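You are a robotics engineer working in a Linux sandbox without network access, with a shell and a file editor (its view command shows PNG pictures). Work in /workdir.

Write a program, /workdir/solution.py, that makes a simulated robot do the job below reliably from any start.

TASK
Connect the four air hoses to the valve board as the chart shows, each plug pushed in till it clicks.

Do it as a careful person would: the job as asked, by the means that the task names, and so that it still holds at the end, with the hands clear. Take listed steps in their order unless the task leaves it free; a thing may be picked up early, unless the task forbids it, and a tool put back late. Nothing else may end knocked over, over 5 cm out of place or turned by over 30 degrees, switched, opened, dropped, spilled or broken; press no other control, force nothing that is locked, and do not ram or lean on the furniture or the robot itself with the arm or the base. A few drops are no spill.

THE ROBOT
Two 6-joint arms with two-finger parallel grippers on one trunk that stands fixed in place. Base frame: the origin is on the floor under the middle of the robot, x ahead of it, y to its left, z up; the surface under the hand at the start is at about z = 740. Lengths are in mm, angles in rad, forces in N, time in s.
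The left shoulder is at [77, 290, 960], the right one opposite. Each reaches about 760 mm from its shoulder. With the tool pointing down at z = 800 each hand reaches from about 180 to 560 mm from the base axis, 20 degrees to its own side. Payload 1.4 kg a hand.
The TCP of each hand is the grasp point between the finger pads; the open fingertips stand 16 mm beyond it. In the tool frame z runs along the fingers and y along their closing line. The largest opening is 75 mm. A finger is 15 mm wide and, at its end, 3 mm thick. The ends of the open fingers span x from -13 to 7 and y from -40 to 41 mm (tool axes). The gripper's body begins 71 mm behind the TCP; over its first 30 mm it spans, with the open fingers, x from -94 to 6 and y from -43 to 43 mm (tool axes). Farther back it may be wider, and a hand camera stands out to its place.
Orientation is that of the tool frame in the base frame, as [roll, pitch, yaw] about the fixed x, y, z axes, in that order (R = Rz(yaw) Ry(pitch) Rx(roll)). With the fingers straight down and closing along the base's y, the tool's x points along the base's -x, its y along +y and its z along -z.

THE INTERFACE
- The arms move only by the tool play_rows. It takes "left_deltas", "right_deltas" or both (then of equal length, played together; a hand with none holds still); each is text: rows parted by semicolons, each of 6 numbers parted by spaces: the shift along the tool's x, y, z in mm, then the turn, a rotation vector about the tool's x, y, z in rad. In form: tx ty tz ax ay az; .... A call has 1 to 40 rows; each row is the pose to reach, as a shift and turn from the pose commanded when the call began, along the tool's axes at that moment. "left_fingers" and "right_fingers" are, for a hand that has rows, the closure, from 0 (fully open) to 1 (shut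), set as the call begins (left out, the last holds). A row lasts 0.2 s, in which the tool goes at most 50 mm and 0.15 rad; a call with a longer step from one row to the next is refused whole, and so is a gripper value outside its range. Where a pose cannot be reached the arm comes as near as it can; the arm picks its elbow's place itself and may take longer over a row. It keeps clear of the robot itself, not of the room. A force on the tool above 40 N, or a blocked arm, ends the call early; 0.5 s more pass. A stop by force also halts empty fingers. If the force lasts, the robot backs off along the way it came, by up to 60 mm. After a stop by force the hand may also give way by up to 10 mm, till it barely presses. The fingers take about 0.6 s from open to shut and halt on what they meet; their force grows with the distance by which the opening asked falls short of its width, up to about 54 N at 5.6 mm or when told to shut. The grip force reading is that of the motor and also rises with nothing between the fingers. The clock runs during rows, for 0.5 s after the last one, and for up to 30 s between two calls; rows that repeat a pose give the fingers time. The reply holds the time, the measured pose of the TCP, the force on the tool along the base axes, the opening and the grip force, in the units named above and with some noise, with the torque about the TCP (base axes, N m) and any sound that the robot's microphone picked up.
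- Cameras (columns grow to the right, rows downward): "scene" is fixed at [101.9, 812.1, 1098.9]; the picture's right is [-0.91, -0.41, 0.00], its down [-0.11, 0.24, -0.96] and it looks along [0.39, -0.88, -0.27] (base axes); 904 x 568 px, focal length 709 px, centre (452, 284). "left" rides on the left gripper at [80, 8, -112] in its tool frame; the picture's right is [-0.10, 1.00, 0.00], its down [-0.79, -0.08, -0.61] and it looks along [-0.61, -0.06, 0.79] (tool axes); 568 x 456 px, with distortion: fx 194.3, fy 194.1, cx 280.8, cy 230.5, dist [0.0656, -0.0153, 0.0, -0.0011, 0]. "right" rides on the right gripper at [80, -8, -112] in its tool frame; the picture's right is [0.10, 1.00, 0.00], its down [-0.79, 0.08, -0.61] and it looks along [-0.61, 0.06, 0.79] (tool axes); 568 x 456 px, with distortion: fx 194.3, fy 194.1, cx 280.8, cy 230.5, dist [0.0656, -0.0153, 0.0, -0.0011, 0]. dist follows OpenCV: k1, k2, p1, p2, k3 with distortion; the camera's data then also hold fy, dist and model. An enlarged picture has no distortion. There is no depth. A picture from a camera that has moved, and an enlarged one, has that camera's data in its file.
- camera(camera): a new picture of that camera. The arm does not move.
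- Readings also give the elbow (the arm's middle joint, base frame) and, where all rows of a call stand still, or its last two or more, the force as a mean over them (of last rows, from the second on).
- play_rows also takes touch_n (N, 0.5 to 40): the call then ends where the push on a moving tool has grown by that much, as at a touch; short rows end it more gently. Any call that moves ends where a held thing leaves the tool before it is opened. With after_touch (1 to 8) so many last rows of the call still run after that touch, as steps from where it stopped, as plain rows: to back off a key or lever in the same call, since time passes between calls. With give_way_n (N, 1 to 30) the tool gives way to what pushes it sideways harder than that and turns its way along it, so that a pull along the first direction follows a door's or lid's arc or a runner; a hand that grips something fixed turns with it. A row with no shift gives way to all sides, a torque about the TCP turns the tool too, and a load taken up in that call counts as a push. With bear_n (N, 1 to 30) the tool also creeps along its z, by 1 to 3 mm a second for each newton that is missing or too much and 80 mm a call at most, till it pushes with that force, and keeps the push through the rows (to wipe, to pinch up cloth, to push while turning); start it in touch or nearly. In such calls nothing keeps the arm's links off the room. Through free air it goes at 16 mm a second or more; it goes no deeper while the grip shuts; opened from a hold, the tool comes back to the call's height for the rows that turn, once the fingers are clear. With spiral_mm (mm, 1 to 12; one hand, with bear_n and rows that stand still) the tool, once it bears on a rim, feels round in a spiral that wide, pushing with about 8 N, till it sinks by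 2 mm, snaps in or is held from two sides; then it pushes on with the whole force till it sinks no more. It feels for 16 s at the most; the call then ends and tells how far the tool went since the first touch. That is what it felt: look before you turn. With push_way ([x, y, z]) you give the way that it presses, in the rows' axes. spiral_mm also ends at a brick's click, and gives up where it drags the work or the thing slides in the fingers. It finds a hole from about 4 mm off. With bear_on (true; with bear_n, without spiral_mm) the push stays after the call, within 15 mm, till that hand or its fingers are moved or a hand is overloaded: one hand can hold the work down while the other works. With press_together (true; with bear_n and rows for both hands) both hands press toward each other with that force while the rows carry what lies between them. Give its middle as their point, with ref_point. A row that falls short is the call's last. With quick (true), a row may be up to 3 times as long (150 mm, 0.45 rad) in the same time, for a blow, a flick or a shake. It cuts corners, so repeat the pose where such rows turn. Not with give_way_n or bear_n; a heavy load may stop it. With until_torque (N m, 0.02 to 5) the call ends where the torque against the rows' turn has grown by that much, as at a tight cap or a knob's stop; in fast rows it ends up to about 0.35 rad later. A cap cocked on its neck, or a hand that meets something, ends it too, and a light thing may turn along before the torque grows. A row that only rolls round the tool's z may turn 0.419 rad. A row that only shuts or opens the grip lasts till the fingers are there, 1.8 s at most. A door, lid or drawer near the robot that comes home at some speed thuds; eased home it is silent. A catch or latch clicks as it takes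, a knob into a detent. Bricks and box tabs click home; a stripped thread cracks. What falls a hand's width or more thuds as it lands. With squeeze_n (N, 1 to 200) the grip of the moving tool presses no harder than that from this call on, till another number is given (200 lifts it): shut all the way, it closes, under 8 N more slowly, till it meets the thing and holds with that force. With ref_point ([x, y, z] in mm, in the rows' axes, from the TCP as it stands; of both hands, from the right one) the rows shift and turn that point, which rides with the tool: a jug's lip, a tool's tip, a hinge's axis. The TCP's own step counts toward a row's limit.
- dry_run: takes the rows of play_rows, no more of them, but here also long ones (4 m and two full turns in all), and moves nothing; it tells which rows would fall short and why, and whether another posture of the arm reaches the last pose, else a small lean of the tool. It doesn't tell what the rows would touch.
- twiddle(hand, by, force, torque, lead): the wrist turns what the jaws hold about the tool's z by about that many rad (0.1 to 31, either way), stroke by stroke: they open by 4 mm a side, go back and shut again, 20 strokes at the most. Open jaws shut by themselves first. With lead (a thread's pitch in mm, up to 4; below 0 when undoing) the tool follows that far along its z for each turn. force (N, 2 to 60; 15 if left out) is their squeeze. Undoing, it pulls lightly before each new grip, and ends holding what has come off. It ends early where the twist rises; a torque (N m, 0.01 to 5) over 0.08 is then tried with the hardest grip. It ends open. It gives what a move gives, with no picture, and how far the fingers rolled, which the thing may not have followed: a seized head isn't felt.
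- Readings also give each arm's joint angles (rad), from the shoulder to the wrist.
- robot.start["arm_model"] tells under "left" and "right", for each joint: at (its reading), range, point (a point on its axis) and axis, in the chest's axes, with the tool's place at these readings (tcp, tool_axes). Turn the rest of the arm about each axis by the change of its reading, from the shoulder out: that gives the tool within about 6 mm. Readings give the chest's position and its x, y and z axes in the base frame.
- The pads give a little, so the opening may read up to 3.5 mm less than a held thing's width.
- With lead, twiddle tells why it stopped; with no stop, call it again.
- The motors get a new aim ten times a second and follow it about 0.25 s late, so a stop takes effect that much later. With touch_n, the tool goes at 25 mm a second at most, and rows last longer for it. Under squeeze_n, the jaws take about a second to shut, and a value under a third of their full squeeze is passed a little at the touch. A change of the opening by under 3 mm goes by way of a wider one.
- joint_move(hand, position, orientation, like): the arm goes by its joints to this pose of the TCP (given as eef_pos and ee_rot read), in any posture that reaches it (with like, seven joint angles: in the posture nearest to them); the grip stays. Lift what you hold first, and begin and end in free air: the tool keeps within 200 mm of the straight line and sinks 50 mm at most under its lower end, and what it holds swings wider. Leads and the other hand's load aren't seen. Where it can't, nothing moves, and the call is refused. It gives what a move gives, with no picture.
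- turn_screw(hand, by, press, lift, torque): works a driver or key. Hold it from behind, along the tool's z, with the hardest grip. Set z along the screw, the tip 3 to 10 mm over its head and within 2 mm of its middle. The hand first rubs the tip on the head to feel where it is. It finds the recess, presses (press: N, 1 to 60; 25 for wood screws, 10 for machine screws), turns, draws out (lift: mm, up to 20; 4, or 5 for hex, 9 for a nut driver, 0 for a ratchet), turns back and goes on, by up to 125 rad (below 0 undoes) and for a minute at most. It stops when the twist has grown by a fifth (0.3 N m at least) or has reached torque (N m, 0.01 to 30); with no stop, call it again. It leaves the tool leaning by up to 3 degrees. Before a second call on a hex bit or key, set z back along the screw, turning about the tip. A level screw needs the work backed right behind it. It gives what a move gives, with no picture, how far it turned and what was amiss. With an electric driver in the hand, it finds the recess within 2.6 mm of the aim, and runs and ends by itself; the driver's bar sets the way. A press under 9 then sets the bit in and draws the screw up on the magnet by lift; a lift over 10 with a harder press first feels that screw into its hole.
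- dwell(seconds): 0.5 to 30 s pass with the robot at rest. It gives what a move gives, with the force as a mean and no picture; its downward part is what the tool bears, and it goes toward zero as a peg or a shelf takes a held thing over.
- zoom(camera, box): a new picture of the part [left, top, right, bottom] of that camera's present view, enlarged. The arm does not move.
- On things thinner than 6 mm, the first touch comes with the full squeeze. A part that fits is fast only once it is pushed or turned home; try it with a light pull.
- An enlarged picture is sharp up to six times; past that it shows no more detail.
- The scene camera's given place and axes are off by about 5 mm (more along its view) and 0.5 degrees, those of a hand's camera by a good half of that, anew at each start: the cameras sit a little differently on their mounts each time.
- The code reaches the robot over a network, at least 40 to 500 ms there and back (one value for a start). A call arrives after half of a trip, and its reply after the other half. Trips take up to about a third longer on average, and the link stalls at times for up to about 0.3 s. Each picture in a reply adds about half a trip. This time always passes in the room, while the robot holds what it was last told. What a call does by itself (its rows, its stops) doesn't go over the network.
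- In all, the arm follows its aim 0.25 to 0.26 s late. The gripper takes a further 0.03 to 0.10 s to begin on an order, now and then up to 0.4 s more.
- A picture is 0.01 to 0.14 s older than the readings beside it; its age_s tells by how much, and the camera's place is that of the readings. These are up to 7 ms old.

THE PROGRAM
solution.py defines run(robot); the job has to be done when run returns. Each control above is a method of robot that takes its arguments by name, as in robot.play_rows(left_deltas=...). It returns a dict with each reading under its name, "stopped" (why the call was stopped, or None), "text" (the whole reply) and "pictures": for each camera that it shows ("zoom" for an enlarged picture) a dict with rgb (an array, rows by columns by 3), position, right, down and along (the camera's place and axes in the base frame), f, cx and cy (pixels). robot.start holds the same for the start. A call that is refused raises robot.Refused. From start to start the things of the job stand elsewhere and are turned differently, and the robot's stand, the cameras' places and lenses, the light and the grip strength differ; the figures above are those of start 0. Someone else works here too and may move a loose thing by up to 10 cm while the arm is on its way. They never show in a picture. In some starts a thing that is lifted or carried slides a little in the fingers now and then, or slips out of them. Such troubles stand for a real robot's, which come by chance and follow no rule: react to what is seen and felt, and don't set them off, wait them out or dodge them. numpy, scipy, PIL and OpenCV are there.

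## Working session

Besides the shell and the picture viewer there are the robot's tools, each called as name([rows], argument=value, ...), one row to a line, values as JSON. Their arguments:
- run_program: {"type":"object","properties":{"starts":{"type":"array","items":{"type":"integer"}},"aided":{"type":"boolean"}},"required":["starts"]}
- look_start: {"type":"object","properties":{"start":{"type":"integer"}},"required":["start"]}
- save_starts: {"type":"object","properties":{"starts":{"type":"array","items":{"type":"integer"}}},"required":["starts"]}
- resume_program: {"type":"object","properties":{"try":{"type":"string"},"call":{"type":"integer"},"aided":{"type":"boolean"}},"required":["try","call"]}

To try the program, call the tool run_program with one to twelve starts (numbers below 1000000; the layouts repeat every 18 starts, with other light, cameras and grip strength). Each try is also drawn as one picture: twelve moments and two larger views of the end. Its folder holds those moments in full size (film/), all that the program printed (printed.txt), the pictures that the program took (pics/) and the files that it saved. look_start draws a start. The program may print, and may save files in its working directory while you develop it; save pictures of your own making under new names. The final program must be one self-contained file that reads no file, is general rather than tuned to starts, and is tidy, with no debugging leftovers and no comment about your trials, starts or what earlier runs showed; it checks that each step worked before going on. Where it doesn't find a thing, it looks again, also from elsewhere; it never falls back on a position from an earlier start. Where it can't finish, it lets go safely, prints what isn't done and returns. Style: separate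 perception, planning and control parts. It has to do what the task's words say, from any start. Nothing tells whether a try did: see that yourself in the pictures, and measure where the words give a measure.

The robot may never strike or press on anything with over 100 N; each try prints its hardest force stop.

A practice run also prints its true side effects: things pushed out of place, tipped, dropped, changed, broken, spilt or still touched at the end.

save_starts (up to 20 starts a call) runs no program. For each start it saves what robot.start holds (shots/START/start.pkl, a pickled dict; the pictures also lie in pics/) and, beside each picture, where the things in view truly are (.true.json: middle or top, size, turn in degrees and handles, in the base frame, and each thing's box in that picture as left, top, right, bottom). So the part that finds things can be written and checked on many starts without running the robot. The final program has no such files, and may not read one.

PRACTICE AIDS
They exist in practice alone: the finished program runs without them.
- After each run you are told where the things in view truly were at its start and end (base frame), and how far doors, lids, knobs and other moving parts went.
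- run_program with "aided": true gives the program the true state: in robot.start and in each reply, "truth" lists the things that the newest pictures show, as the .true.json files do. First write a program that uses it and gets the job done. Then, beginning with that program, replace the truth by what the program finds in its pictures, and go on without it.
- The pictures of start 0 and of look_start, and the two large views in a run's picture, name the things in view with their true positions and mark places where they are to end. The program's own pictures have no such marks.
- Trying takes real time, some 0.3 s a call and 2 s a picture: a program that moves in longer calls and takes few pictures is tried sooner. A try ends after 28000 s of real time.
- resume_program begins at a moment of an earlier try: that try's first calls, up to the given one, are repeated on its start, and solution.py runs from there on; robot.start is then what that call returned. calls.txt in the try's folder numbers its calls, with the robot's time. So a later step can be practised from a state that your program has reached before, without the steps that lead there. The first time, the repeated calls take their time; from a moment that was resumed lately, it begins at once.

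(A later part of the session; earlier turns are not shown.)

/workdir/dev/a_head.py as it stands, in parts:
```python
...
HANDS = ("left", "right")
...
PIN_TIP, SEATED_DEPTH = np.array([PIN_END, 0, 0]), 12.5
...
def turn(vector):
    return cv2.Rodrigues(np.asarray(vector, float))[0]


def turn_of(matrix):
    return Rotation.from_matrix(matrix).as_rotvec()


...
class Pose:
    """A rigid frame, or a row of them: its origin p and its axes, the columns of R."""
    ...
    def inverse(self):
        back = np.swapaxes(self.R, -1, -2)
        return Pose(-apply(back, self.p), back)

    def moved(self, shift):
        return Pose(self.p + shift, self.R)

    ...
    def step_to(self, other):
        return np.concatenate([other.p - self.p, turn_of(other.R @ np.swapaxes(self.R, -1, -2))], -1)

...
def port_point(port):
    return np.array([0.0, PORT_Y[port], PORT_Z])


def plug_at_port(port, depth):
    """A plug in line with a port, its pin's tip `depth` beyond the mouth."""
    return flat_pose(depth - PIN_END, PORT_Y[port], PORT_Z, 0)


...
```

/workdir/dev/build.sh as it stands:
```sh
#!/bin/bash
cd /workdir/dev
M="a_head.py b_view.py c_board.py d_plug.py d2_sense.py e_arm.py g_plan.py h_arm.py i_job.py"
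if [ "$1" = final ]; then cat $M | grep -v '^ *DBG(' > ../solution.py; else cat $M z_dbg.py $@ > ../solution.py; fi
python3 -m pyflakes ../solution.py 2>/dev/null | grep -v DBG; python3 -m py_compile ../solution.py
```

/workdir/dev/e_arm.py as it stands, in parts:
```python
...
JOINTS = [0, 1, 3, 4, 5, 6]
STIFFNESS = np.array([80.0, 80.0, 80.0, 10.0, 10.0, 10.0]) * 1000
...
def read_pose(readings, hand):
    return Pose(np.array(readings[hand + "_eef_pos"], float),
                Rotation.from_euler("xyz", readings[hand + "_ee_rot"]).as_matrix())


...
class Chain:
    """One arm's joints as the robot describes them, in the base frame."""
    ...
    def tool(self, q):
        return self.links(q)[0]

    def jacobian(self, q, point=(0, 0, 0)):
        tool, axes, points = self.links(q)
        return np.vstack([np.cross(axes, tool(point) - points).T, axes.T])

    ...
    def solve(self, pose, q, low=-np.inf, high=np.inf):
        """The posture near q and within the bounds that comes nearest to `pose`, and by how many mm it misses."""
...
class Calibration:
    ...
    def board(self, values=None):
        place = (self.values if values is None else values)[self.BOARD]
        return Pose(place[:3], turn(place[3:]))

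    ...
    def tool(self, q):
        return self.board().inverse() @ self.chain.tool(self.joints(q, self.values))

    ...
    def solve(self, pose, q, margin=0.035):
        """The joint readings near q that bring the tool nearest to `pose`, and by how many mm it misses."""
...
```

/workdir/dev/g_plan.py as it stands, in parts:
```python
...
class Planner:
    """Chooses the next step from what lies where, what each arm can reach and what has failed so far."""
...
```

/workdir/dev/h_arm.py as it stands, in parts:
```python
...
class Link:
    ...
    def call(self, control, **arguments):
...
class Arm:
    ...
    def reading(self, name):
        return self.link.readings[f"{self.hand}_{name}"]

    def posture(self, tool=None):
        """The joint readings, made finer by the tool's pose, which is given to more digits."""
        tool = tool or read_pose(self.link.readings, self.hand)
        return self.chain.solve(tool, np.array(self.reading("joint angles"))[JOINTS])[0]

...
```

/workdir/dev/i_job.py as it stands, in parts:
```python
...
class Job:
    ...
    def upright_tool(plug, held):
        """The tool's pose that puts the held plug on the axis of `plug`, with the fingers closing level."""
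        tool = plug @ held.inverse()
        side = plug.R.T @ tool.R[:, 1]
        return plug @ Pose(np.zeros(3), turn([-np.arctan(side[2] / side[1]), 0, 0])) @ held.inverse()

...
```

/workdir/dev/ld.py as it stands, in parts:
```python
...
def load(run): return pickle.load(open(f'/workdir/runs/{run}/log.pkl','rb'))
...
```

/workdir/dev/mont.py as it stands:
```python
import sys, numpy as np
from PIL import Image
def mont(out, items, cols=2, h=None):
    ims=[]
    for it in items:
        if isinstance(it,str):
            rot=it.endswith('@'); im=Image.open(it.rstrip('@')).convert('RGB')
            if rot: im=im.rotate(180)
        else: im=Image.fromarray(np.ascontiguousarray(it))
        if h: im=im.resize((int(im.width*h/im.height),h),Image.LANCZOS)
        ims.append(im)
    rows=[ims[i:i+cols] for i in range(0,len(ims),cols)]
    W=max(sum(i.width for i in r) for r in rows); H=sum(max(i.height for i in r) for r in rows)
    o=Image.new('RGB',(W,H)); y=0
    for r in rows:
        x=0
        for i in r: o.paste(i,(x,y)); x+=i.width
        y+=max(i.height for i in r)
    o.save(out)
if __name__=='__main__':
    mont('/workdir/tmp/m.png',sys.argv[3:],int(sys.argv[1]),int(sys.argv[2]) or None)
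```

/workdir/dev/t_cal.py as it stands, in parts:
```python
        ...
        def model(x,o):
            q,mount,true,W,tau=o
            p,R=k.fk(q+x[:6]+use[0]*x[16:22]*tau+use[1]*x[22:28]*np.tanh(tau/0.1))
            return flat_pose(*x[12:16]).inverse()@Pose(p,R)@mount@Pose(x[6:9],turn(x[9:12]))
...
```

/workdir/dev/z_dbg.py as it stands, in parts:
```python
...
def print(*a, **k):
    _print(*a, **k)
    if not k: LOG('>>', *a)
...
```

```bash
cd /workdir/dev; cat > /workdir/tmp/a.py <<'E'
exec(open('/workdir/dev/ld.py').read())
L=load('012_start18')
st=L[0][2]
ch={h:Chain(st,h) for h in HANDS}
notes=pickle.load(open('/workdir/runs/012_start18/notes.pkl','rb'))
for rng in (range(116,125),range(349,359),range(411,418)):
  for i in rng:
    n,kw,r=L[i]
    if n=='play_rows':
        k=[x for x in kw if 'deltas' in x][0]
        print(i,r['clock'],kw[k][:200],r['stopped'])
print(L[122][2]['text'])
E
python3 /workdir/tmp/a.py; cat p3.py p4.py p5.py
```

```text
def pick(arm, colour, plug, tint):
    lean = np.radians(35)
    for up in (60, 25):
        g = tool_pose(plug.pose([-2.5, 0, 0]) * [1, 1, 0] + [0, 0, 18 + up], plug.pose.heading, lean)
        arm.move(g, gap=40, rest=3); err(arm, g, 'above')
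        view, q = arm.look(plug.pose.p, 4)
        pose, share = fit_plug(view, Colours(view.rgb, tint), colour, flat_pose(*plug.pose.p[:2], 7.5, plug.pose.heading), LYING_SPREAD); print(pose.p, np.degrees(turn_of(pose.R)), share)
        plug.pose = pose
    g = tool_pose(plug.pose([-4.5, 0, 0]) * [1, 1, 0] + [0, 0, 13], plug.pose.heading, lean)
    arm.move(g, step=6, rest=3); err(arm, g, 'down'); arm.look(plug.pose.p, 4)
    arm.play([arm.aim] * 6, gap=0); err(arm, g, 'grip')
    held = arm.tool.inverse() @ plug.pose
    arm.move(g.moved([0, 0, 60]), step=15)
    return held
def inhand(arm, colour, held, tint):
    view, q = arm.look(arm.tool(held.p), 6); view = view.seen_from(arm.model.seat())
    pose, share = fit_plug(view, Colours(view.rgb, tint), colour, held, (5, 3, 5, .2, .2, .1))
    print('held', pose.p, np.degrees(turn_of(held.R.T @ pose.R)), share)
    return pose
def body(robot):
    link = Link(robot); L, R = Arm(link, 'left'), Arm(link, 'right')
    L.move(tool_pose([-175, 330, 260], 0, 0))
    arm = R
    for x, y, z, h, l in TOUR:
        arm.move(tool_pose([x - 475, y * arm.side, z - 740], np.radians(h) * arm.side, np.radians(l)), gap=0, rest=3)
        board_look(arm); arm.look([-83, 88, 7], 6); arm.look([-65, -150, 7], 6)
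    arm.move(tool_pose([-130, 40, 170], 0, .3)); view, q = arm.look([-80, 90, 0], 2)
    tint = table_tint(view); colour = 'blue'
    plug = lying_plugs(view, Colours(view.rgb, tint), colour, (-250, 0), (0, 300))[0]
    for z in (120, 70):
        arm.move(tool_pose([-60, 90, z], 0, .1), gap=75, rest=3); arm.look(plug.pose([8, 0, 0]), 5)
    arm.move(tool_pose([-83, 60, 120], 1.5, .5))
    held = pick(arm, colour, plug, tint)
    held = inhand(arm, colour, held, tint)
    port = np.array([0, 75, 45.])
    want = Pose(port - [32 + 12, 0, 0], np.eye(3)) @ held.inverse()
    arm.move(want.moved([-30, 0, 30]), want, step=20, rest=3); err(arm, want, 'front')
    board_look(arm, 2.5, port); held = inhand(arm, colour, held, tint)
    print('gap', arm.reading('finger_gap'))
    pickle.dump((arm.model.values, arm.model.mount.p, arm.model.mount.R, held.p, held.R, arm.aim, tint), open('state.pkl', 'wb'))
    for i in range(3):
        want = Pose(port - [32 + 8, 0, 0], np.eye(3)) @ held.inverse()
        arm.move(want, rest=4); print('tip', (arm.tool @ held)([32, 0, 0]) - port)
    board_look(arm, 2.5, port); arm.look(port, 6); robot.camera(camera='scene')
    for x in range(-4, 14, 4):
        want = Pose(port + [x - 32, 0, 0], np.eye(3)) @ held.inverse()
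        arm.move(want, step=2, rest=2); print(len(robot.log) - 1, x, 'tip', (arm.tool @ held)([32, 0, 0]) - port, arm.reading('contact_force'))
    arm.look(port, 6)
    q = arm.model.solve(want, arm.posture())
    for F in list(range(2, 32, 3)) + [20, 10, 0]:
        J = arm.chain.jacobian(arm.posture(), held([32, 0, 0]))
        ok = arm.play([q + J[:3].T @ (arm.model.board().R @ [F, 0, 0]) / STIFFNESS] * 3)
        print(len(robot.log) - 1, 'F', F, 'tip', (arm.tool @ held)([32, 0, 0]) - port, np.degrees(turn_of((arm.tool @ held).R)), arm.reading('contact_force'))
        if not ok: break
    arm.look(port, 6); board_look(arm, 2.5, port)
    arm.play([arm.aim] * 5, gap=30)
    arm.move(arm.tool.moved([-20, 0, 50]), step=10); board_look(arm, 2.5, port); arm.look(port, 6); robot.camera(camera='scene')
def body(robot):
    link, arm, held, tint = restore(robot, '008_start18', 'right', 73); port = np.array([0, 75, 45.]); track(arm, '008_start18', 73)
    q = arm.model.solve(Pose(port + [18 - 32, -2, 0], np.eye(3)) @ held.inverse(), arm.posture())
    for F in range(4, 34, 2):
        J = arm.chain.jacobian(arm.posture(), held([32, 0, 0]))
        ok = arm.play([q + J[:3].T @ (arm.model.board().R @ [F, 0, 0]) / STIFFNESS])
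        report(arm, held, port, F)
        if not ok: break
    arm.look(port, 6)
def body(robot):
    link = Link(robot); L, R = Arm(link, 'left'), Arm(link, 'right'); rng = np.random.default_rng(1); data = []
    L.move(tool_pose([-200, 400, 260], 0, 0)); arm = R
    for k, y in enumerate((75, -50, -196)):
        base = tool_pose([-60, y, 90], 0, np.radians(35)); arm.move(base, gap=0)
        for i in range(45):
            size = (2, 4, 8)[i % 3]
            want = arm.tool.moved(rng.normal(0, size, 3) / 1.5 + 0.3 * (base.p - arm.tool.p)); want.R = base.R
            q0, a0 = arm.posture(), arm.aim.copy(); q = arm.model.solve(want, q0)
            arm.follow([q], rest=3); data.append((k, q0, a0, q, arm.aim.copy(), arm.posture(), arm.tool.p - want.p))
    pickle.dump(data, open('fr.pkl', 'wb'))Traceback (most recent call last):
  File "/workdir/tmp/a.py", line 1, in <module>
    exec(open('/workdir/dev/ld.py').read())
    ~~~~^^^^^^^^^^^^^^^^^^^^^^^^^^^^^^^^^^^
  File "<string>", line 3, in <module>
ModuleNotFoundError: No module named 'mont'
```

```bash
cd /workdir/dev; sed -i '1a sys.path.insert(0,"/workdir/dev")' ld.py; cat > /workdir/tmp/a.py <<'E'
exec(open('/workdir/dev/ld.py').read())
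import re
L=load('012_start18')
st=L[0][2]
ch={h:Chain(st,h) for h in HANDS}
dbg=open('/workdir/runs/012_start18/dbg.txt').read().splitlines()
push={int(l.split()[0]):float(l.split()[2]) for l in dbg if ' push ' in l}
aim={h:None for h in HANDS}
last=st
n_=0
for i,(n,kw,r) in enumerate(L):
    if n=='joint_move':
        aim[kw['hand']]=Pose(np.array(kw['position']),Rotation.from_euler('xyz',kw['orientation']).as_matrix())
    if n=='play_rows':
        h=[x for x in kw if 'deltas' in x][0].split('_')[0]
        rows=np.array([[float(v) for v in row.split()] for row in kw[h+'_deltas'].split(';')])
        if aim[h] is not None: aim[h]=aim[h]@Pose(rows[-1,:3],turn(rows[-1,3:]))
        if i in push and n_<150:
            n_+=1
            b=read_pose(last,h); a=read_pose(r,h)
            e=b.step_to(aim[h]); m=b.step_to(a)
            q0=np.array(last[h+'_joint angles'])[JOINTS]; qa=ch[h].solve(aim[h],q0)[0]
            print(i,h[0],push[i],'rows',len(rows),'dt %.2f'%(r['clock']-last['clock']),'err %.0f %.2f'%(np.linalg.norm(e[:3]),np.linalg.norm(e[3:])),'moved %.1f %.3f'%(np.linalg.norm(m[:3]),np.linalg.norm(m[3:])),'dq',qa-q0,'F',last[h+'_contact_force'],'STOP' if r['stopped'] else '', 'snap' if 'snap' in r['text'] else '')
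        if r['stopped']: aim[h]=read_pose(r,h)
    if 'left_eef_pos' in r: last=r
print(L[122][2]['text'])
E
python3 /workdir/tmp/a.py
```

```text
118 r 7.5 rows 1 dt 1.00 err 62 0.20 moved 2.3 0.006 dq [-0.03 -0.   -0.05 -0.15  0.05 -0.02] F [-4.5, -0.5, -1.4]  
119 r 10.0 rows 1 dt 1.00 err 80 0.27 moved 3.3 0.011 dq [-0.03 -0.01 -0.06 -0.19  0.07 -0.01] F [-9.5, -1.5, -1.5]  
120 r 12.5 rows 1 dt 1.10 err 96 0.33 moved 1.1 0.004 dq [-0.04 -0.02 -0.07 -0.23  0.09 -0.01] F [-10.8, -2.1, -1.8]  
121 r 15.0 rows 1 dt 1.00 err 115 0.39 moved 1.4 0.005 dq [-0.04 -0.02 -0.08 -0.27  0.11 -0.01] F [-13.3, -2.7, -2.2]  
122 r 17.5 rows 1 dt 1.50 err 133 0.46 moved 3.2 0.013 dq [-0.05 -0.03 -0.09 -0.32  0.13 -0.01] F [-15.5, -1.4, -3.2] STOP 
138 r 7.5 rows 1 dt 1.10 err 62 0.20 moved 2.9 0.010 dq [-0.03  0.   -0.06 -0.13  0.05 -0.02] F [-4.1, -0.3, -1.5]  
139 r 10.0 rows 1 dt 1.30 err 79 0.26 moved 3.3 0.010 dq [-0.03 -0.01 -0.07 -0.17  0.07 -0.02] F [-9.2, -0.3, -1.6]  
140 r 12.5 rows 1 dt 1.20 err 96 0.32 moved 1.3 0.004 dq [-0.04 -0.01 -0.07 -0.21  0.1  -0.02] F [-10.2, -1.0, -3.2]  
141 r 15.0 rows 1 dt 1.10 err 114 0.39 moved 1.2 0.005 dq [-0.04 -0.02 -0.08 -0.26  0.12 -0.01] F [-12.7, 0.4, -4.7]  
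142 r 17.5 rows 1 dt 1.60 err 132 0.45 moved 3.1 0.010 dq [-0.05 -0.02 -0.09 -0.31  0.14 -0.01] F [-14.1, 0.4, -5.0] STOP 
156 r 7.5 rows 1 dt 1.10 err 62 0.20 moved 2.7 0.012 dq [-0.03 -0.   -0.05 -0.14  0.05 -0.02] F [-2.1, -0.4, -1.8]  
157 r 10.0 rows 1 dt 1.00 err 79 0.26 moved 3.4 0.010 dq [-0.03 -0.01 -0.06 -0.19  0.08 -0.02] F [-8.0, 0.1, -2.8]  
158 r 12.5 rows 1 dt 1.10 err 95 0.32 moved 0.8 0.004 dq [-0.03 -0.01 -0.07 -0.22  0.1  -0.01] F [-10.7, -1.5, -3.5]  
159 r 15.0 rows 1 dt 1.60 err 114 0.39 moved 2.7 0.011 dq [-0.04 -0.02 -0.08 -0.27  0.12 -0.01] F [-11.8, -2.6, -3.5] STOP 
206 r 7.5 rows 1 dt 1.10 err 64 0.20 moved 2.0 0.014 dq [-0.03 -0.   -0.06 -0.14  0.03 -0.02] F [-3.3, 0.7, -2.6]  
207 r 10.0 rows 1 dt 1.10 err 82 0.27 moved 2.2 0.008 dq [-0.02 -0.01 -0.07 -0.19  0.05 -0.01] F [-8.8, 0.5, -2.2]  
208 r 12.5 rows 1 dt 1.00 err 100 0.33 moved 2.4 0.009 dq [-0.02 -0.02 -0.08 -0.23  0.07 -0.01] F [-9.7, -0.8, -2.2]  
209 r 15.0 rows 1 dt 1.60 err 119 0.39 moved 2.6 0.010 dq [-0.03 -0.03 -0.09 -0.27  0.08 -0.01] F [-11.5, -1.0, -3.7] STOP 
220 r 7.5 rows 1 dt 1.00 err 64 0.20 moved 2.0 0.006 dq [-0.03 -0.   -0.06 -0.14  0.03 -0.01] F [-4.2, 0.0, -1.9]  
221 r 10.0 rows 1 dt 1.10 err 83 0.27 moved 1.2 0.005 dq [-0.03 -0.01 -0.07 -0.18  0.05 -0.01] F [-8.1, -0.2, -3.6]  
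222 r 12.5 rows 1 dt 1.10 err 102 0.33 moved 2.0 0.006 dq [-0.03 -0.02 -0.08 -0.23  0.07 -0.01] F [-9.7, -0.1, -3.5]  
223 r 15.0 rows 1 dt 1.50 err 120 0.40 moved 2.1 0.007 dq [-0.03 -0.02 -0.09 -0.28  0.08 -0.01] F [-12.1, -0.2, -5.2] STOP 
243 r 7.5 rows 1 dt 1.10 err 65 0.21 moved 0.8 0.003 dq [-0.03  0.   -0.06 -0.15  0.03 -0.01] F [-5.5, 0.2, -0.8]  
244 r 10.0 rows 1 dt 1.10 err 84 0.28 moved 0.8 0.003 dq [-0.03 -0.   -0.07 -0.2   0.05 -0.01] F [-11.5, -0.5, 0.6]  
245 r 12.5 rows 1 dt 1.00 err 103 0.34 moved 1.0 0.001 dq [-0.03 -0.01 -0.08 -0.25  0.06 -0.01] F [-14.7, -0.9, -0.3]  
246 r 15.0 rows 1 dt 1.10 err 122 0.41 moved 0.8 0.002 dq [-0.04 -0.01 -0.09 -0.3   0.08 -0.01] F [-16.6, -2.3, -0.3]  
247 r 17.5 rows 1 dt 1.60 err 141 0.48 moved 4.1 0.017 dq [-0.04 -0.02 -0.1  -0.35  0.09 -0.01] F [-18.5, -1.6, -0.6] STOP 
350 l 7.5 rows 1 dt 1.30 err 56 0.18 moved 4.6 0.006 dq [-0.05  0.   -0.04 -0.11  0.08 -0.01] F [-4.5, -0.5, -1.3]  
351 l 10.0 rows 1 dt 1.20 err 69 0.23 moved 3.2 0.010 dq [-0.05  0.   -0.05 -0.14  0.11 -0.01] F [-8.4, 1.4, -2.0]  
352 l 12.5 rows 1 dt 1.10 err 83 0.28 moved 1.3 0.004 dq [-0.06 -0.   -0.06 -0.16  0.14 -0.01] F [-11.1, 2.5, -4.2]  
353 l 15.0 rows 1 dt 1.00 err 99 0.34 moved 1.6 0.005 dq [-0.07 -0.01 -0.06 -0.2   0.16 -0.01] F [-12.5, 2.9, -3.1]  
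354 l 17.5 rows 1 dt 1.20 err 114 0.39 moved 1.6 0.005 dq [-0.08 -0.01 -0.07 -0.24  0.19 -0.01] F [-14.6, 5.6, -2.3]  
355 l 20.0 rows 1 dt 1.00 err 129 0.45 moved 2.1 0.006 dq [-0.09 -0.01 -0.08 -0.27  0.22 -0.01] F [-16.1, 3.2, -2.6]  
356 l 22.5 rows 1 dt 1.10 err 144 0.50 moved 4.0 0.009 dq [-0.1  -0.02 -0.08 -0.3   0.24 -0.01] F [-18.9, 6.1, -3.3]  snap
392 r 7.5 rows 1 dt 1.10 err 59 0.19 moved 5.4 0.011 dq [-0.04  0.   -0.04 -0.12  0.08 -0.01] F [-3.1, 2.0, -2.5]  
393 r 10.0 rows 1 dt 1.10 err 72 0.25 moved 1.2 0.004 dq [-0.05 -0.01 -0.03 -0.17  0.11 -0.01] F [-14.2, -5.8, -2.7]  
394 r 12.5 rows 1 dt 1.20 err 89 0.31 moved 1.4 0.004 dq [-0.06 -0.02 -0.04 -0.21  0.14 -0.01] F [-13.8, -2.9, -3.9]  
395 r 15.0 rows 1 dt 1.00 err 106 0.37 moved 1.5 0.004 dq [-0.07 -0.02 -0.04 -0.25  0.17 -0.01] F [-17.3, -5.5, -3.7]  
396 r 17.5 rows 1 dt 1.10 err 122 0.43 moved 3.5 0.008 dq [-0.08 -0.02 -0.05 -0.29  0.2  -0.01] F [-17.9, -2.5, -3.7]  
397 r 20.0 rows 1 dt 1.50 err 138 0.49 moved 5.6 0.017 dq [-0.09 -0.03 -0.05 -0.32  0.22 -0.01] F [-19.5, -3.2, -2.7] STOP 
413 r 7.5 rows 1 dt 1.10 err 53 0.17 moved 1.9 0.003 dq [-0.04 -0.02 -0.01 -0.13  0.06 -0.03] F [-3.5, 1.5, -0.6]  
414 r 10.0 rows 1 dt 1.00 err 70 0.23 moved 0.8 0.002 dq [-0.05 -0.02 -0.01 -0.17  0.09 -0.03] F [-9.3, -0.2, -0.2]  
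415 r 12.5 rows 1 dt 1.20 err 87 0.29 moved 0.9 0.002 dq [-0.06 -0.03 -0.02 -0.21  0.12 -0.02] F [-9.2, 2.2, -0.7]  
416 r 15.0 rows 1 dt 1.50 err 104 0.35 moved 4.1 0.014 dq [-0.07 -0.03 -0.03 -0.25  0.15 -0.02] F [-10.5, 4.4, -0.8] STOP snap
569 l 7.5 rows 1 dt 1.10 err 65 0.21 moved 5.0 0.006 dq [-0.03  0.   -0.06 -0.15  0.03 -0.01] F [-6.2, 1.9, -0.9]  
570 l 10.0 rows 1 dt 1.00 err 80 0.27 moved 1.3 0.005 dq [-0.03 -0.01 -0.05 -0.2   0.04 -0.  ] F [-9.9, 2.9, -2.1]  
571 l 12.5 rows 1 dt 1.20 err 98 0.34 moved 1.3 0.001 dq [-0.03 -0.02 -0.06 -0.25  0.06 -0.  ] F [-11.9, 3.6, -1.9]  
572 l 15.0 rows 1 dt 1.60 err 117 0.41 moved 3.5 0.012 dq [-0.03 -0.02 -0.07 -0.3   0.07 -0.  ] F [-14.6, 3.2, -2.4] STOP 
622 l 7.5 rows 1 dt 1.00 err 65 0.21 moved 3.2 0.011 dq [-0.03  0.   -0.06 -0.15  0.03 -0.01] F [-3.6, -0.7, -2.4]  
623 l 10.0 rows 1 dt 1.10 err 82 0.27 moved 3.1 0.009 dq [-0.02 -0.01 -0.07 -0.19  0.05 -0.01] F [-10.1, 1.1, -1.7]  
624 l 12.5 rows 1 dt 1.50 err 99 0.33 moved 3.3 0.012 dq [-0.02 -0.01 -0.08 -0.23  0.07 -0.01] F [-9.6, -0.5, -2.9] STOP 
638 l 7.5 rows 1 dt 1.10 err 64 0.21 moved 2.4 0.009 dq [-0.03 -0.   -0.05 -0.16  0.02 -0.01] F [-2.3, -1.4, -1.8]  
639 l 10.0 rows 1 dt 1.00 err 82 0.28 moved 2.8 0.010 dq [-0.03 -0.01 -0.06 -0.21  0.05 -0.01] F [-8.4, 0.0, -0.4]  
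640 l 12.5 rows 1 dt 1.60 err 99 0.34 moved 3.4 0.012 dq [-0.03 -0.02 -0.07 -0.24  0.07 -0.01] F [-9.8, -1.0, -3.9] STOP 
753 r 7.5 rows 1 dt 1.30 err 65 0.22 moved 4.5 0.007 dq [-0.02 -0.   -0.05 -0.16  0.03 -0.01] F [-8.9, 0.0, 0.8]  
754 r 10.0 rows 1 dt 1.10 err 82 0.29 moved 0.9 0.005 dq [-0.02 -0.02 -0.04 -0.22  0.05 -0.01] F [-14.8, -0.4, 1.0]  
755 r 12.5 rows 1 dt 1.00 err 101 0.35 moved 1.1 0.002 dq [-0.02 -0.02 -0.05 -0.27  0.07 -0.01] F [-16.1, -0.6, 0.8]  
756 r 15.0 rows 1 dt 1.60 err 120 0.43 moved 3.0 0.011 dq [-0.03 -0.03 -0.07 -0.32  0.09 -0.01] F [-15.4, 0.6, -0.5] STOP 
879 r 7.5 rows 1 dt 1.10 err 66 0.21 moved 2.4 0.006 dq [-0.02  0.   -0.06 -0.15  0.03 -0.01] F [-3.3, 0.2, -1.3]  
880 r 10.0 rows 1 dt 1.00 err 85 0.28 moved 3.3 0.010 dq [-0.03 -0.01 -0.07 -0.19  0.05 -0.01] F [-9.1, -0.4, -2.8]  
881 r 12.5 rows 1 dt 1.10 err 103 0.34 moved 1.6 0.005 dq [-0.03 -0.02 -0.08 -0.24  0.06 -0.01] F [-10.5, -1.1, -4.9]  
882 r 15.0 rows 1 dt 1.50 err 122 0.41 moved 2.7 0.011 dq [-0.03 -0.02 -0.09 -0.28  0.08 -0.01] F [-13.8, -0.3, -3.0] STOP 
905 r 7.5 rows 1 dt 1.10 err 66 0.21 moved 2.3 0.008 dq [-0.03  0.   -0.06 -0.14  0.03 -0.01] F [-3.7, -0.6, -2.1]  
906 r 10.0 rows 1 dt 1.10 err 85 0.27 moved 3.3 0.010 dq [-0.03 -0.01 -0.07 -0.19  0.04 -0.01] F [-9.1, -0.2, -2.8]  
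907 r 12.5 rows 1 dt 1.10 err 102 0.34 moved 1.4 0.003 dq [-0.03 -0.02 -0.08 -0.23  0.06 -0.01] F [-8.9, -0.5, -3.8]  
908 r 15.0 rows 1 dt 1.50 err 121 0.40 moved 2.0 0.009 dq [-0.03 -0.02 -0.09 -0.29  0.08 -0.01] F [-14.4, -0.8, -3.6] STOP 
944 r 7.5 rows 1 dt 1.20 err 66 0.21 moved 2.2 0.011 dq [-0.03 -0.   -0.05 -0.16  0.02 -0.01] F [-4.0, -0.1, -2.0]  
945 r 10.0 rows 1 dt 1.20 err 84 0.28 moved 3.3 0.012 dq [-0.03 -0.01 -0.07 -0.2   0.05 -0.01] F [-10.5, -0.6, -2.1]  
946 r 12.5 rows 1 dt 1.00 err 102 0.34 moved 1.1 0.004 dq [-0.03 -0.02 -0.08 -0.24  0.07 -0.01] F [-10.7, -0.2, -2.0]  
947 r 15.0 rows 1 dt 1.60 err 121 0.41 moved 2.6 0.009 dq [-0.03 -0.02 -0.09 -0.29  0.08 -0.01] F [-12.6, 0.1, -4.0] STOP 
990 l 7.5 rows 1 dt 1.00 err 56 0.19 moved 2.8 0.007 dq [-0.04 -0.   -0.03 -0.13  0.08 -0.02] F [-4.6, 0.3, -3.1]  
991 l 10.0 rows 1 dt 1.10 err 71 0.25 moved 1.5 0.005 dq [-0.04 -0.   -0.04 -0.17  0.11 -0.02] F [-9.0, 1.5, -3.5]  
992 l 12.5 rows 1 dt 1.00 err 87 0.30 moved 3.2 0.011 dq [-0.05 -0.01 -0.05 -0.2   0.13 -0.02] F [-11.0, 2.3, -4.2]  
993 l 15.0 rows 1 dt 1.10 err 101 0.36 moved 1.7 0.005 dq [-0.06 -0.01 -0.06 -0.24  0.16 -0.02] F [-13.9, 2.1, -4.6]  
994 l 17.5 rows 1 dt 1.60 err 117 0.41 moved 5.8 0.019 dq [-0.06 -0.02 -0.06 -0.28  0.18 -0.02] F [-16.5, 3.5, -4.5] STOP 
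1034 l 7.5 rows 1 dt 1.10 err 57 0.19 moved 3.7 0.011 dq [-0.04 -0.   -0.03 -0.13  0.07 -0.01] F [-5.0, 0.2, -2.1]  
1035 l 10.0 rows 1 dt 1.00 err 71 0.25 moved 3.4 0.009 dq [-0.05 -0.01 -0.04 -0.17  0.1  -0.01] F [-8.8, -0.9, -2.3]  
1036 l 12.5 rows 1 dt 1.00 err 85 0.30 moved 1.3 0.005 dq [-0.05 -0.01 -0.05 -0.2   0.12 -0.01] F [-11.2, -0.6, -2.2]  
1037 l 15.0 rows 1 dt 1.00 err 101 0.36 moved 1.9 0.005 dq [-0.06 -0.01 -0.06 -0.23  0.15 -0.01] F [-11.3, -0.3, -3.7]  
1038 l 17.5 rows 1 dt 1.60 err 116 0.41 moved 6.2 0.017 dq [-0.07 -0.02 -0.06 -0.27  0.17 -0.  ] F [-13.3, 0.9, -3.4] STOP 
1054 l 7.5 rows 1 dt 1.10 err 55 0.18 moved 5.3 0.016 dq [-0.05 -0.01 -0.03 -0.13  0.06 -0.01] F [-5.3, 0.7, -2.3]  
1055 l 10.0 rows 1 dt 1.00 err 68 0.24 moved 1.4 0.002 dq [-0.04 -0.01 -0.04 -0.16  0.1  -0.01] F [-8.6, -1.3, -1.3]  
1056 l 12.5 rows 1 dt 1.10 err 84 0.30 moved 1.3 0.005 dq [-0.05 -0.01 -0.04 -0.2   0.12 -0.  ] F [-11.7, 0.9, -4.2]  
1057 l 15.0 rows 1 dt 1.20 err 100 0.35 moved 1.2 0.005 dq [-0.06 -0.02 -0.05 -0.23  0.15 -0.  ] F [-12.6, 1.7, -2.9]  
1058 l 17.5 rows 1 dt 1.50 err 115 0.41 moved 5.9 0.018 dq [-0.07 -0.02 -0.06 -0.27  0.17 -0.  ] F [-13.8, -0.6, -4.2] STOP 
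1282 l 7.5 rows 1 dt 1.00 err 57 0.18 moved 3.4 0.007 dq [-0.04  0.   -0.05 -0.12  0.07 -0.02] F [-3.0, -1.4, -3.2]  
1283 l 10.0 rows 1 dt 1.10 err 71 0.24 moved 3.3 0.008 dq [-0.05 -0.   -0.05 -0.15  0.1  -0.01] F [-8.1, 0.4, -3.4]  
1284 l 12.5 rows 1 dt 1.00 err 85 0.29 moved 1.6 0.004 dq [-0.05 -0.01 -0.06 -0.18  0.13 -0.01] F [-10.7, 2.1, -3.9]  
1285 l 15.0 rows 1 dt 1.10 err 101 0.35 moved 1.3 0.004 dq [-0.06 -0.01 -0.07 -0.22  0.15 -0.01] F [-12.1, 0.9, -3.4]  
1286 l 17.5 rows 1 dt 1.50 err 117 0.41 moved 5.9 0.017 dq [-0.07 -0.01 -0.08 -0.26  0.18 -0.01] F [-13.9, -0.1, -4.0] STOP 
1303 l 7.5 rows 1 dt 1.00 err 57 0.18 moved 4.2 0.011 dq [-0.04 -0.   -0.04 -0.13  0.07 -0.02] F [-4.2, -1.2, -3.2]  
1304 l 10.0 rows 1 dt 1.00 err 70 0.24 moved 2.4 0.004 dq [-0.04 -0.   -0.05 -0.16  0.1  -0.01] F [-6.2, -0.4, -4.1]  
1305 l 12.5 rows 1 dt 1.10 err 85 0.30 moved 1.6 0.006 dq [-0.05 -0.01 -0.06 -0.19  0.13 -0.01] F [-11.1, 0.6, -3.9]  
1306 l 15.0 rows 1 dt 1.00 err 101 0.35 moved 1.6 0.003 dq [-0.06 -0.01 -0.06 -0.23  0.15 -0.01] F [-12.4, 1.3, -4.6]  
1307 l 17.5 rows 1 dt 1.50 err 117 0.41 moved 6.2 0.018 dq [-0.07 -0.02 -0.07 -0.27  0.18 -0.01] F [-15.0, 0.8, -3.8] STOP 
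1328 l 7.5 rows 1 dt 1.10 err 56 0.18 moved 4.9 0.016 dq [-0.04 -0.   -0.04 -0.13  0.06 -0.01] F [-5.1, 0.8, -2.0]  
1329 l 10.0 rows 1 dt 1.00 err 69 0.24 moved 1.6 0.004 dq [-0.04 -0.01 -0.05 -0.15  0.1  -0.01] F [-8.8, 0.7, -2.8]  
1330 l 12.5 rows 1 dt 1.10 err 85 0.29 moved 1.6 0.003 dq [-0.05 -0.01 -0.05 -0.19  0.12 -0.01] F [-10.5, 0.1, -3.6]  
1331 l 15.0 rows 1 dt 1.10 err 101 0.35 moved 1.2 0.004 dq [-0.06 -0.01 -0.06 -0.23  0.15 -0.01] F [-11.1, -0.6, -4.1]  
1332 l 17.5 rows 1 dt 1.50 err 117 0.41 moved 5.6 0.015 dq [-0.07 -0.02 -0.07 -0.27  0.17 -0.01] F [-14.7, 0.5, -4.1] STOP 
1394 l 7.5 rows 1 dt 1.00 err 58 0.19 moved 5.0 0.009 dq [-0.04  0.   -0.05 -0.12  0.06 -0.01] F [-3.7, -0.3, -3.0]  
1395 l 10.0 rows 1 dt 1.10 err 72 0.24 moved 1.4 0.004 dq [-0.04 -0.   -0.06 -0.16  0.09 -0.01] F [-8.7, 3.0, -3.8]  
1396 l 12.5 rows 1 dt 1.10 err 88 0.30 moved 1.8 0.006 dq [-0.04 -0.01 -0.06 -0.2   0.11 -0.01] F [-11.2, 1.2, -3.8]  
1397 l 15.0 rows 1 dt 1.60 err 104 0.36 moved 5.2 0.015 dq [-0.05 -0.01 -0.07 -0.24  0.14 -0.01] F [-12.3, 1.7, -3.3] STOP 
1420 l 7.5 rows 1 dt 1.00 err 58 0.19 moved 3.9 0.014 dq [-0.04 -0.   -0.04 -0.14  0.06 -0.01] F [-3.9, -0.7, -2.9]  
1421 l 10.0 rows 1 dt 1.10 err 73 0.25 moved 3.2 0.010 dq [-0.04 -0.   -0.05 -0.17  0.09 -0.01] F [-9.3, 0.9, -2.9]  
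1422 l 12.5 rows 1 dt 1.00 err 88 0.31 moved 1.5 0.004 dq [-0.04 -0.01 -0.06 -0.21  0.12 -0.01] F [-10.8, 0.8, -4.0]  
1423 l 15.0 rows 1 dt 1.10 err 104 0.37 moved 1.8 0.004 dq [-0.05 -0.01 -0.07 -0.24  0.14 -0.01] F [-12.1, 0.2, -3.7]  
1424 l 17.5 rows 1 dt 1.50 err 120 0.43 moved 5.6 0.017 dq [-0.05 -0.02 -0.08 -0.28  0.16 -0.01] F [-13.9, 0.9, -2.5] STOP 
1437 l 7.5 rows 1 dt 1.20 err 58 0.19 moved 5.1 0.017 dq [-0.04 -0.   -0.04 -0.13  0.06 -0.02] F [-3.9, -0.1, -3.0]  
1438 l 10.0 rows 1 dt 1.10 err 71 0.24 moved 1.4 0.005 dq [-0.04 -0.01 -0.05 -0.16  0.09 -0.01] F [-7.7, -0.6, -3.4]  
1439 l 12.5 rows 1 dt 1.00 err 87 0.30 moved 1.7 0.004 dq [-0.04 -0.01 -0.06 -0.2   0.11 -0.01] F [-9.1, -0.7, -3.7]  
1440 l 15.0 rows 1 dt 1.50 err 103 0.36 moved 4.7 0.016 dq [-0.05 -0.01 -0.07 -0.24  0.14 -0.01] F [-10.0, -1.0, -4.2] STOP 
1794 l 7.5 rows 1 dt 1.00 err 69 0.22 moved 3.3 0.006 dq [-0.02  0.   -0.06 -0.16  0.01 -0.01] F [-4.4, 0.0, -1.9]  
1795 l 10.0 rows 1 dt 1.20 err 87 0.28 moved 2.6 0.010 dq [-0.02 -0.01 -0.07 -0.21  0.02 -0.01] F [-10.1, 0.8, -3.8]  
1796 l 12.5 rows 1 dt 1.60 err 105 0.35 moved 3.2 0.007 dq [-0.02 -0.01 -0.08 -0.26  0.04 -0.01] F [-10.3, 0.9, -3.3] STOP 
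1812 l 7.5 rows 1 dt 1.20 err 68 0.22 moved 4.8 0.008 dq [-0.02 -0.   -0.06 -0.16  0.01 -0.01] F [-5.1, 1.0, -1.6]  
1813 l 10.0 rows 1 dt 1.00 err 85 0.29 moved 0.8 0.003 dq [-0.02 -0.01 -0.06 -0.21  0.02 -0.01] F [-12.2, 0.9, -0.5]  
1814 l 12.5 rows 1 dt 1.60 err 105 0.35 moved 3.4 0.011 dq [-0.02 -0.02 -0.07 -0.26  0.03 -0.01] F [-11.6, 0.4, -1.4] STOP 
1841 l 7.5 rows 1 dt 1.10 err 69 0.22 moved 2.4 0.011 dq [-0.02  0.   -0.06 -0.16  0.01 -0.01] F [-2.6, -1.0, -2.8]  
1842 l 10.0 rows 1 dt 1.00 err 88 0.29 moved 3.5 0.013 dq [-0.02 -0.01 -0.07 -0.21  0.03 -0.01] F [-8.0, 0.4, -2.1]  
1843 l 12.5 rows 1 dt 1.60 err 106 0.35 moved 3.4 0.012 dq [-0.02 -0.01 -0.08 -0.25  0.04 -0.01] F [-10.1, -0.1, -3.3] STOP 
clock: 220.4
left_eef_pos: [277.1, 401.1, 980.7]
left_ee_rot: [3.075, 0.03, 3.122]
left_contact_force: [0.3, -0.9, -0.5]
left_ft_torque: [0.0, 0.01, -0.02]
left_finger_gap: 0.0
left_gripper_force: 39.1
left_joint angles: [-0.335, -0.019, 0.0, 1.84, 1.271, 1.623, -0.356]
left_elbow: [74.0, 305.0, 1224.0]
right_eef_pos: [452.4, -76.2, 798.5]
right_ee_rot: [-3.113, 0.583, -3.101]
right_contact_force: [-1.9, -0.5, 1.1]
right_ft_torque: [-0.02, -0.05, 0.0]
right_finger_gap: 15.2
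right_gripper_force: 54.2
right_joint angles: [0.592, 0.6, 0.0, 1.855, 0.188, 1.888, 0.478]
right_elbow: [200.1, -206.0, 1178.1]
right joints allow a turn about the tool's z of: [1.571, -2.618]
chest position: [0.2, -0.0, 959.9]
chest axes: [[1.0, 0.0, 0.0001], [0.0, 1.0, 0.0], [-0.0001, 0.0, 1.0]]
stops so far: 1
stopped in row 1 (right hand): the arm was blocked; the commanded pose is now the measured one
```

```bash
cd /workdir/dev; cat > z_res.py <<'E'


def restore(robot, run, call):
    """job as it was at that call of an earlier try"""
    global JOB
    L = pickle.load(open(f'/workdir/runs/{run}/log.pkl', 'rb')); notes = pickle.load(open(f'/workdir/runs/{run}/notes.pkl', 'rb'))
    now = robot.start; robot.start = L[0][2]; robot.log[0] = L[0]
    job = Job(robot); job.link.readings = now if 'left_eef_pos' in now else [r for _, _, r in L[:call + 1] if 'left_eef_pos' in r][-1]
    plan = [n for n in notes if n[1] == 'plan' and n[0] <= call][-1]
    for arm in job.arms:
        arm.model.values = plan[4][arm.hand]; aim = None
        for n, kw, r in L[:call + 1]:
            if n == 'joint_move' and kw['hand'] == arm.hand: aim = Pose(np.array(kw['position']), Rotation.from_euler('xyz', kw['orientation']).as_matrix())
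            if n == 'play_rows' and arm.hand + '_deltas' in kw:
                row = np.array([float(v) for v in kw[arm.hand + '_deltas'].split(';')[-1].split()])
                aim = aim @ Pose(row[:3], turn(row[3:]))
                if r['stopped']: aim = read_pose(r, arm.hand)
        arm.aim = arm.chain.solve(aim, arm.posture())[0]
    job.tints = plan[5]; job.planner = Planner(job.arms, ['red', 'blue', 'blue', 'red', 'yellow', 'green', 'green', 'yellow']); job.planner.seated = set(plan[3])
    helds = [n for n in notes if n[1] == 'held' and n[0] <= call]
    job.held = Pose(helds[-1][3], helds[-1][4]) if helds else None
    return job
def _run(robot): body(robot)
E
cat > x1.py <<'E'
def body(robot):
    job = restore(robot, '012_start18', 621); arm = job.arms[0]; held = job.held; port = 1; tip = held(PIN_TIP)
    line = (arm.tool(tip) - port_point(port)) * [0, 1, 1]
    pose = job.upright_tool(plug_at_port(port, SEATED_DEPTH).moved(line), held)
    def aim(F):
        q = arm.model.solve(pose, arm.posture())[0]
        return q + arm.chain.jacobian(q, tip)[:3].T @ (arm.model.board().R @ [F, 0, 0]) / STIFFNESS
    def go(Fs, **kw):
        t = job.link.readings['clock']
        rows = arm.chain.tool(arm.aim).inverse() @ arm.chain.tool(np.array([aim(F) for F in Fs]))
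        text = "; ".join(" ".join(f"{value:.5f}" for value in row) for row in np.c_[rows.p, turn_of(rows.R)])
        r = job.link.call('play_rows', left_deltas=text, **kw)
        arm.aim = arm.posture() if r['stopped'] else aim(Fs[-1])
        print(Fs, 'dt %.1f' % (r['clock'] - t), arm.tool(tip) - pose(tip), np.degrees(pose.step_to(arm.tool)[3:]), arm.reading('contact_force'), r['stopped'], 'snap' in r['text'])
        return not r['stopped']
    go([5]); go([8]); go([12, 16]); go([5], quick=True)
    go([5]); go([8]); go([13], quick=True); go([13]); go([13]); go([13]); go([5], quick=True)
    go([5]); go([8]); go([17], quick=True); go([17]); go([17]); go([5], quick=True)
    go([5]); go([8]); go([24], quick=True); go([8], quick=True)
E
sed -n '/^6[12][0-9] /p' /workdir/runs/012_start18/dbg.txt | head -20; ./build.sh z_res.py x1.py
```

```text
610     tip [ 2.9  2.1 -2.6] F [-6.1, 1.8, -0.1]
611     tip [ 4.9  3.2 -1. ] F [-3.4, -1.5, -1.7]
613   held [ 2.7 -0.2 12.5] change [ 0.3 -0.  -0.1] [ 0.6  0.  -0. ] q 0.76
613   mouth [  0.  143.2  46.5] [ 0.  -0.8 -0. ] 10.022630250838368
617     tip [-2.8 -0.4  0.5] F [-0.8, 0.5, -1.4]
618     tip [0.3 0.6 0.3] F [-5.2, 1.0, 1.4]
619     tip [ 1.4  1.9 -0.5] F [-2.9, 1.4, 1.2]
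620     tip [2.9 1.9 0.1] F [-4.5, 2.0, 1.1]
621     tip [5.1 3.2 2. ] F [-3.6, -0.7, -2.4]
622     push 7.5 [-4.4  0.9  0.2] [-0.1 -0.3  0.4] F [-10.1, 1.1, -1.7]
623     push 10.0 [-1.3  1.2  0.8] [-0.2 -0.7  0.3] F [-9.6, -0.5, -2.9]
624   TEXT stopped in row 1 (left hand): the arm was blocked; the commanded pose is now the measured one
624     push 12.5 [-3.4 -1.1 -0.8] [-0.6 -0.1  0.2] F [-0.4, -0.5, 0.6]
627   held [ 2.9 -0.1 12.1] change [-0.4  0.1  0.2] [-0.3  0.4  0. ] q 0.78
627   mouth [  0.  142.9  46.2] [ 0.  -1.1  1.2] 10.073775041092224
```

resume_program(try="012_start18", call=621, aided=true)

```text
start 18: the program crashed; ended at 1101 s after 8 calls; force stops 0; side effects: ah blue hose a is still touched; picture: runs/013_start18/film.png
truly, at the start (base frame, mm): blue air hose middle [399.0, -84.0, 743.0]; blue hose plug middle [392.0, 97.0, 747.0], turned 84.0 degrees; blue hose plug middle [406.0, -264.0, 747.0], turned 81.0 degrees; red air hose middle [318.0, -56.0, 743.0]; red hose plug middle [302.0, 124.0, 747.0], turned 97.0 degrees; red hose plug middle [335.0, -235.0, 747.0], turned 78.0 degrees; yellow air hose middle [353.0, 144.0, 743.0]; yellow hose plug middle [356.0, 325.0, 747.0], turned 79.0 degrees; yellow hose plug middle [350.0, -36.0, 747.0], turned 78.0 degrees; green air hose middle [425.0, 19.0, 743.0]; green hose plug middle [439.0, 199.0, 747.0], turned 71.0 degrees; green hose plug middle [410.0, -161.0, 747.0], turned 83.0 degrees; blue handle middle [311.0, -345.0, 757.0], turned 84.0 degrees; yellow handle middle [347.0, -345.0, 757.0], turned 84.0 degrees; black handle middle [383.0, -345.0, 757.0], turned 84.0 degrees; handle board middle [383.0, -345.0, 745.0], turned -90.0 degrees
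truly, at the end (base frame, mm): blue air hose middle [384.0, 71.0, 770.0]; blue hose plug middle [461.0, 144.0, 786.0], turned -91.0 degrees; blue hose plug middle [465.0, 74.0, 786.0], turned 101.0 degrees; red air hose middle [318.0, -56.0, 743.0]; red hose plug middle [302.0, 124.0, 747.0], turned 95.0 degrees; red hose plug middle [335.0, -235.0, 747.0], turned 76.0 degrees; yellow air hose middle [353.0, 145.0, 743.0]; yellow hose plug middle [356.0, 325.0, 747.0], turned 60.0 degrees; yellow hose plug middle [349.0, -35.0, 747.0], turned 53.0 degrees; green air hose middle [359.0, -46.0, 759.0]; green hose plug middle [466.0, -75.0, 786.0], turned -96.0 degrees; green hose plug middle [359.0, -159.0, 747.0], turned -156.0 degrees; blue handle middle [311.0, -345.0, 757.0], turned 84.0 degrees; yellow handle middle [347.0, -345.0, 757.0], turned 84.0 degrees; black handle middle [383.0, -345.0, 757.0], turned 84.0 degrees; handle board middle [383.0, -345.0, 745.0], turned -90.0 degrees
truly, parts that move: air supply valve turns from 0 (shut) to 90 (open) degrees: 90 at the start, 90 to 90 on the way, 90 at the end; pressure knob turns from 0 (shut) to 180 (open) degrees: 90 at the start, 90 to 90 on the way, 90 at the end
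[5] dt 1.5 [-6.4  0.7 -0.4] [-0.2  0.1  0.1] [-7.9, 0.7, -1.6] None False
[8] dt 1.0 [-4.5  1.2  0.4] [-0.1 -0.2  0.1] [-9.7, -0.4, -1.5] None False
[12, 16] dt 1.8 [-2.7 -1.  -0.5] [-0.6 -0.5  0. ] [-0.5, -2.1, 0.4] stopped in row 2 (left hand): the arm was blocked; the commanded pose is now the measured one False
[5] dt 1.1 [-2.3  0.3 -0.3] [-0.4 -0.6  0.2] [-8.1, 2.0, -2.6] None False
[5] dt 1.0 [-2.1  0.3 -0.2] [-0.4 -0.5  0.2] [-8.0, 1.3, -2.8] None False
[8] dt 1.0 [-1.1  0.8  0.5] [-0.3 -0.7  0.2] [-9.6, 1.3, -2.7] None False
[13] dt 1.6 [-3.1 -1.  -0.7] [-0.6 -0.3 -0. ] [-0.4, -1.8, 0.2] stopped in row 1 (left hand): the arm was blocked; the commanded pose is now the measured one False
Traceback (most recent call last):
  File "solution.py", line 1523, in run
    _run(REC); REC.camera(camera='scene')
    ~~~~^^^^^
  File "solution.py", line 1548, in _run
    def _run(robot): body(robot)
                     ~~~~^^^^^^^
  File "solution.py", line 1565, in body
    go([5]); go([8]); go([13], quick=True); go([13]); go([13]); go([13]); go([5], quick=True)
                                            ~~^^^^^^
  File "solution.py", line 1560, in go
    r = job.link.call('play_rows', left_deltas=text, **kw)
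  File "solution.py", line 1051, in call
    reply = getattr(self.robot, control)(**arguments)
  File "solution.py", line 1481, in call
    try: r = getattr(s.robot, name)(**kw)
             ~~~~~~~~~~~~~~~~~~~~~~^^^^^^
Refused: row 1 steps farther than a row can; nothing moved
```

```bash
cd /workdir/dev; python3 - <<'E'
s=open('x1.py').read()
i=s.index('    go([5]); go([8]); go([12')
s=s[:i]+'''    go([5]); go([8])
    for F in np.arange(10, 29, 2):
        if not go([F], give_way_n=30) or job.link.clicks: break
    for F in np.arange(F, 3, -4): 
        if not go([F], give_way_n=30): break
'''
open('x1.py','w').write(s)
E
./build.sh z_res.py x1.py
```

```text
(no output)
```

resume_program(try="012_start18", call=621, aided=true)

```text
start 18: the program crashed; ended at 1097 s after 5 calls; force stops 0; side effects: ah blue hose a is still touched; picture: runs/014_start18/film.png
truly, at the start (base frame, mm): blue air hose middle [399.0, -84.0, 743.0]; blue hose plug middle [392.0, 97.0, 747.0], turned 84.0 degrees; blue hose plug middle [406.0, -264.0, 747.0], turned 81.0 degrees; red air hose middle [318.0, -56.0, 743.0]; red hose plug middle [302.0, 124.0, 747.0], turned 97.0 degrees; red hose plug middle [335.0, -235.0, 747.0], turned 78.0 degrees; yellow air hose middle [353.0, 144.0, 743.0]; yellow hose plug middle [356.0, 325.0, 747.0], turned 79.0 degrees; yellow hose plug middle [350.0, -36.0, 747.0], turned 78.0 degrees; green air hose middle [425.0, 19.0, 743.0]; green hose plug middle [439.0, 199.0, 747.0], turned 71.0 degrees; green hose plug middle [410.0, -161.0, 747.0], turned 83.0 degrees; blue handle middle [311.0, -345.0, 757.0], turned 84.0 degrees; yellow handle middle [347.0, -345.0, 757.0], turned 84.0 degrees; black handle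 middle [383.0, -345.0, 757.0], turned 84.0 degrees; handle board middle [383.0, -345.0, 745.0], turned -90.0 degrees
truly, at the end (base frame, mm): blue air hose middle [384.0, 71.0, 770.0]; blue hose plug middle [461.0, 144.0, 786.0], turned -91.0 degrees; blue hose plug middle [465.0, 74.0, 786.0], turned 101.0 degrees; red air hose middle [318.0, -56.0, 743.0]; red hose plug middle [302.0, 124.0, 747.0], turned 95.0 degrees; red hose plug middle [335.0, -235.0, 747.0], turned 76.0 degrees; yellow air hose middle [353.0, 145.0, 743.0]; yellow hose plug middle [356.0, 325.0, 747.0], turned 60.0 degrees; yellow hose plug middle [349.0, -35.0, 747.0], turned 53.0 degrees; green air hose middle [359.0, -46.0, 759.0]; green hose plug middle [466.0, -75.0, 786.0], turned -96.0 degrees; green hose plug middle [359.0, -159.0, 747.0], turned -156.0 degrees; blue handle middle [311.0, -345.0, 757.0], turned 84.0 degrees; yellow handle middle [347.0, -345.0, 757.0], turned 84.0 degrees; black handle middle [383.0, -345.0, 757.0], turned 84.0 degrees; handle board middle [383.0, -345.0, 745.0], turned -90.0 degrees
[5] dt 1.6 [-6.5  0.6 -0.3] [-0.2  0.1  0.1] [-7.6, 0.7, -1.7] None False
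[8] dt 1.0 [-4.5  1.2  0.4] [-0.1 -0.2  0.1] [-9.7, -0.3, -1.5] None False
[np.int64(10)] dt 1.0 [-1.4  1.5  0.8] [-0.2 -0.8  0.3] [-9.7, -0.2, -3.4] None False
[np.int64(12)] dt 1.6 [-3.9 -1.1 -1.1] [-0.6 -0.3  0.1] [-0.7, -0.3, 1.2] stopped in row 1 (left hand): the arm was blocked; the commanded pose is now the measured one False
Traceback (most recent call last):
  File "solution.py", line 1523, in run
    _run(REC); REC.camera(camera='scene')
    ~~~~^^^^^
  File "solution.py", line 1548, in _run
    def _run(robot): body(robot)
                     ~~~~^^^^^^^
  File "solution.py", line 1568, in body
    if not go([F], give_way_n=30): break
           ~~^^^^^^^^^^^^^^^^^^^^
  File "solution.py", line 1560, in go
    r = job.link.call('play_rows', left_deltas=text, **kw)
  File "solution.py", line 1051, in call
    reply = getattr(self.robot, control)(**arguments)
  File "solution.py", line 1481, in call
    try: r = getattr(s.robot, name)(**kw)
             ~~~~~~~~~~~~~~~~~~~~~~^^^^^^
Refused: row 1 steps farther than a row can; nothing moved
```

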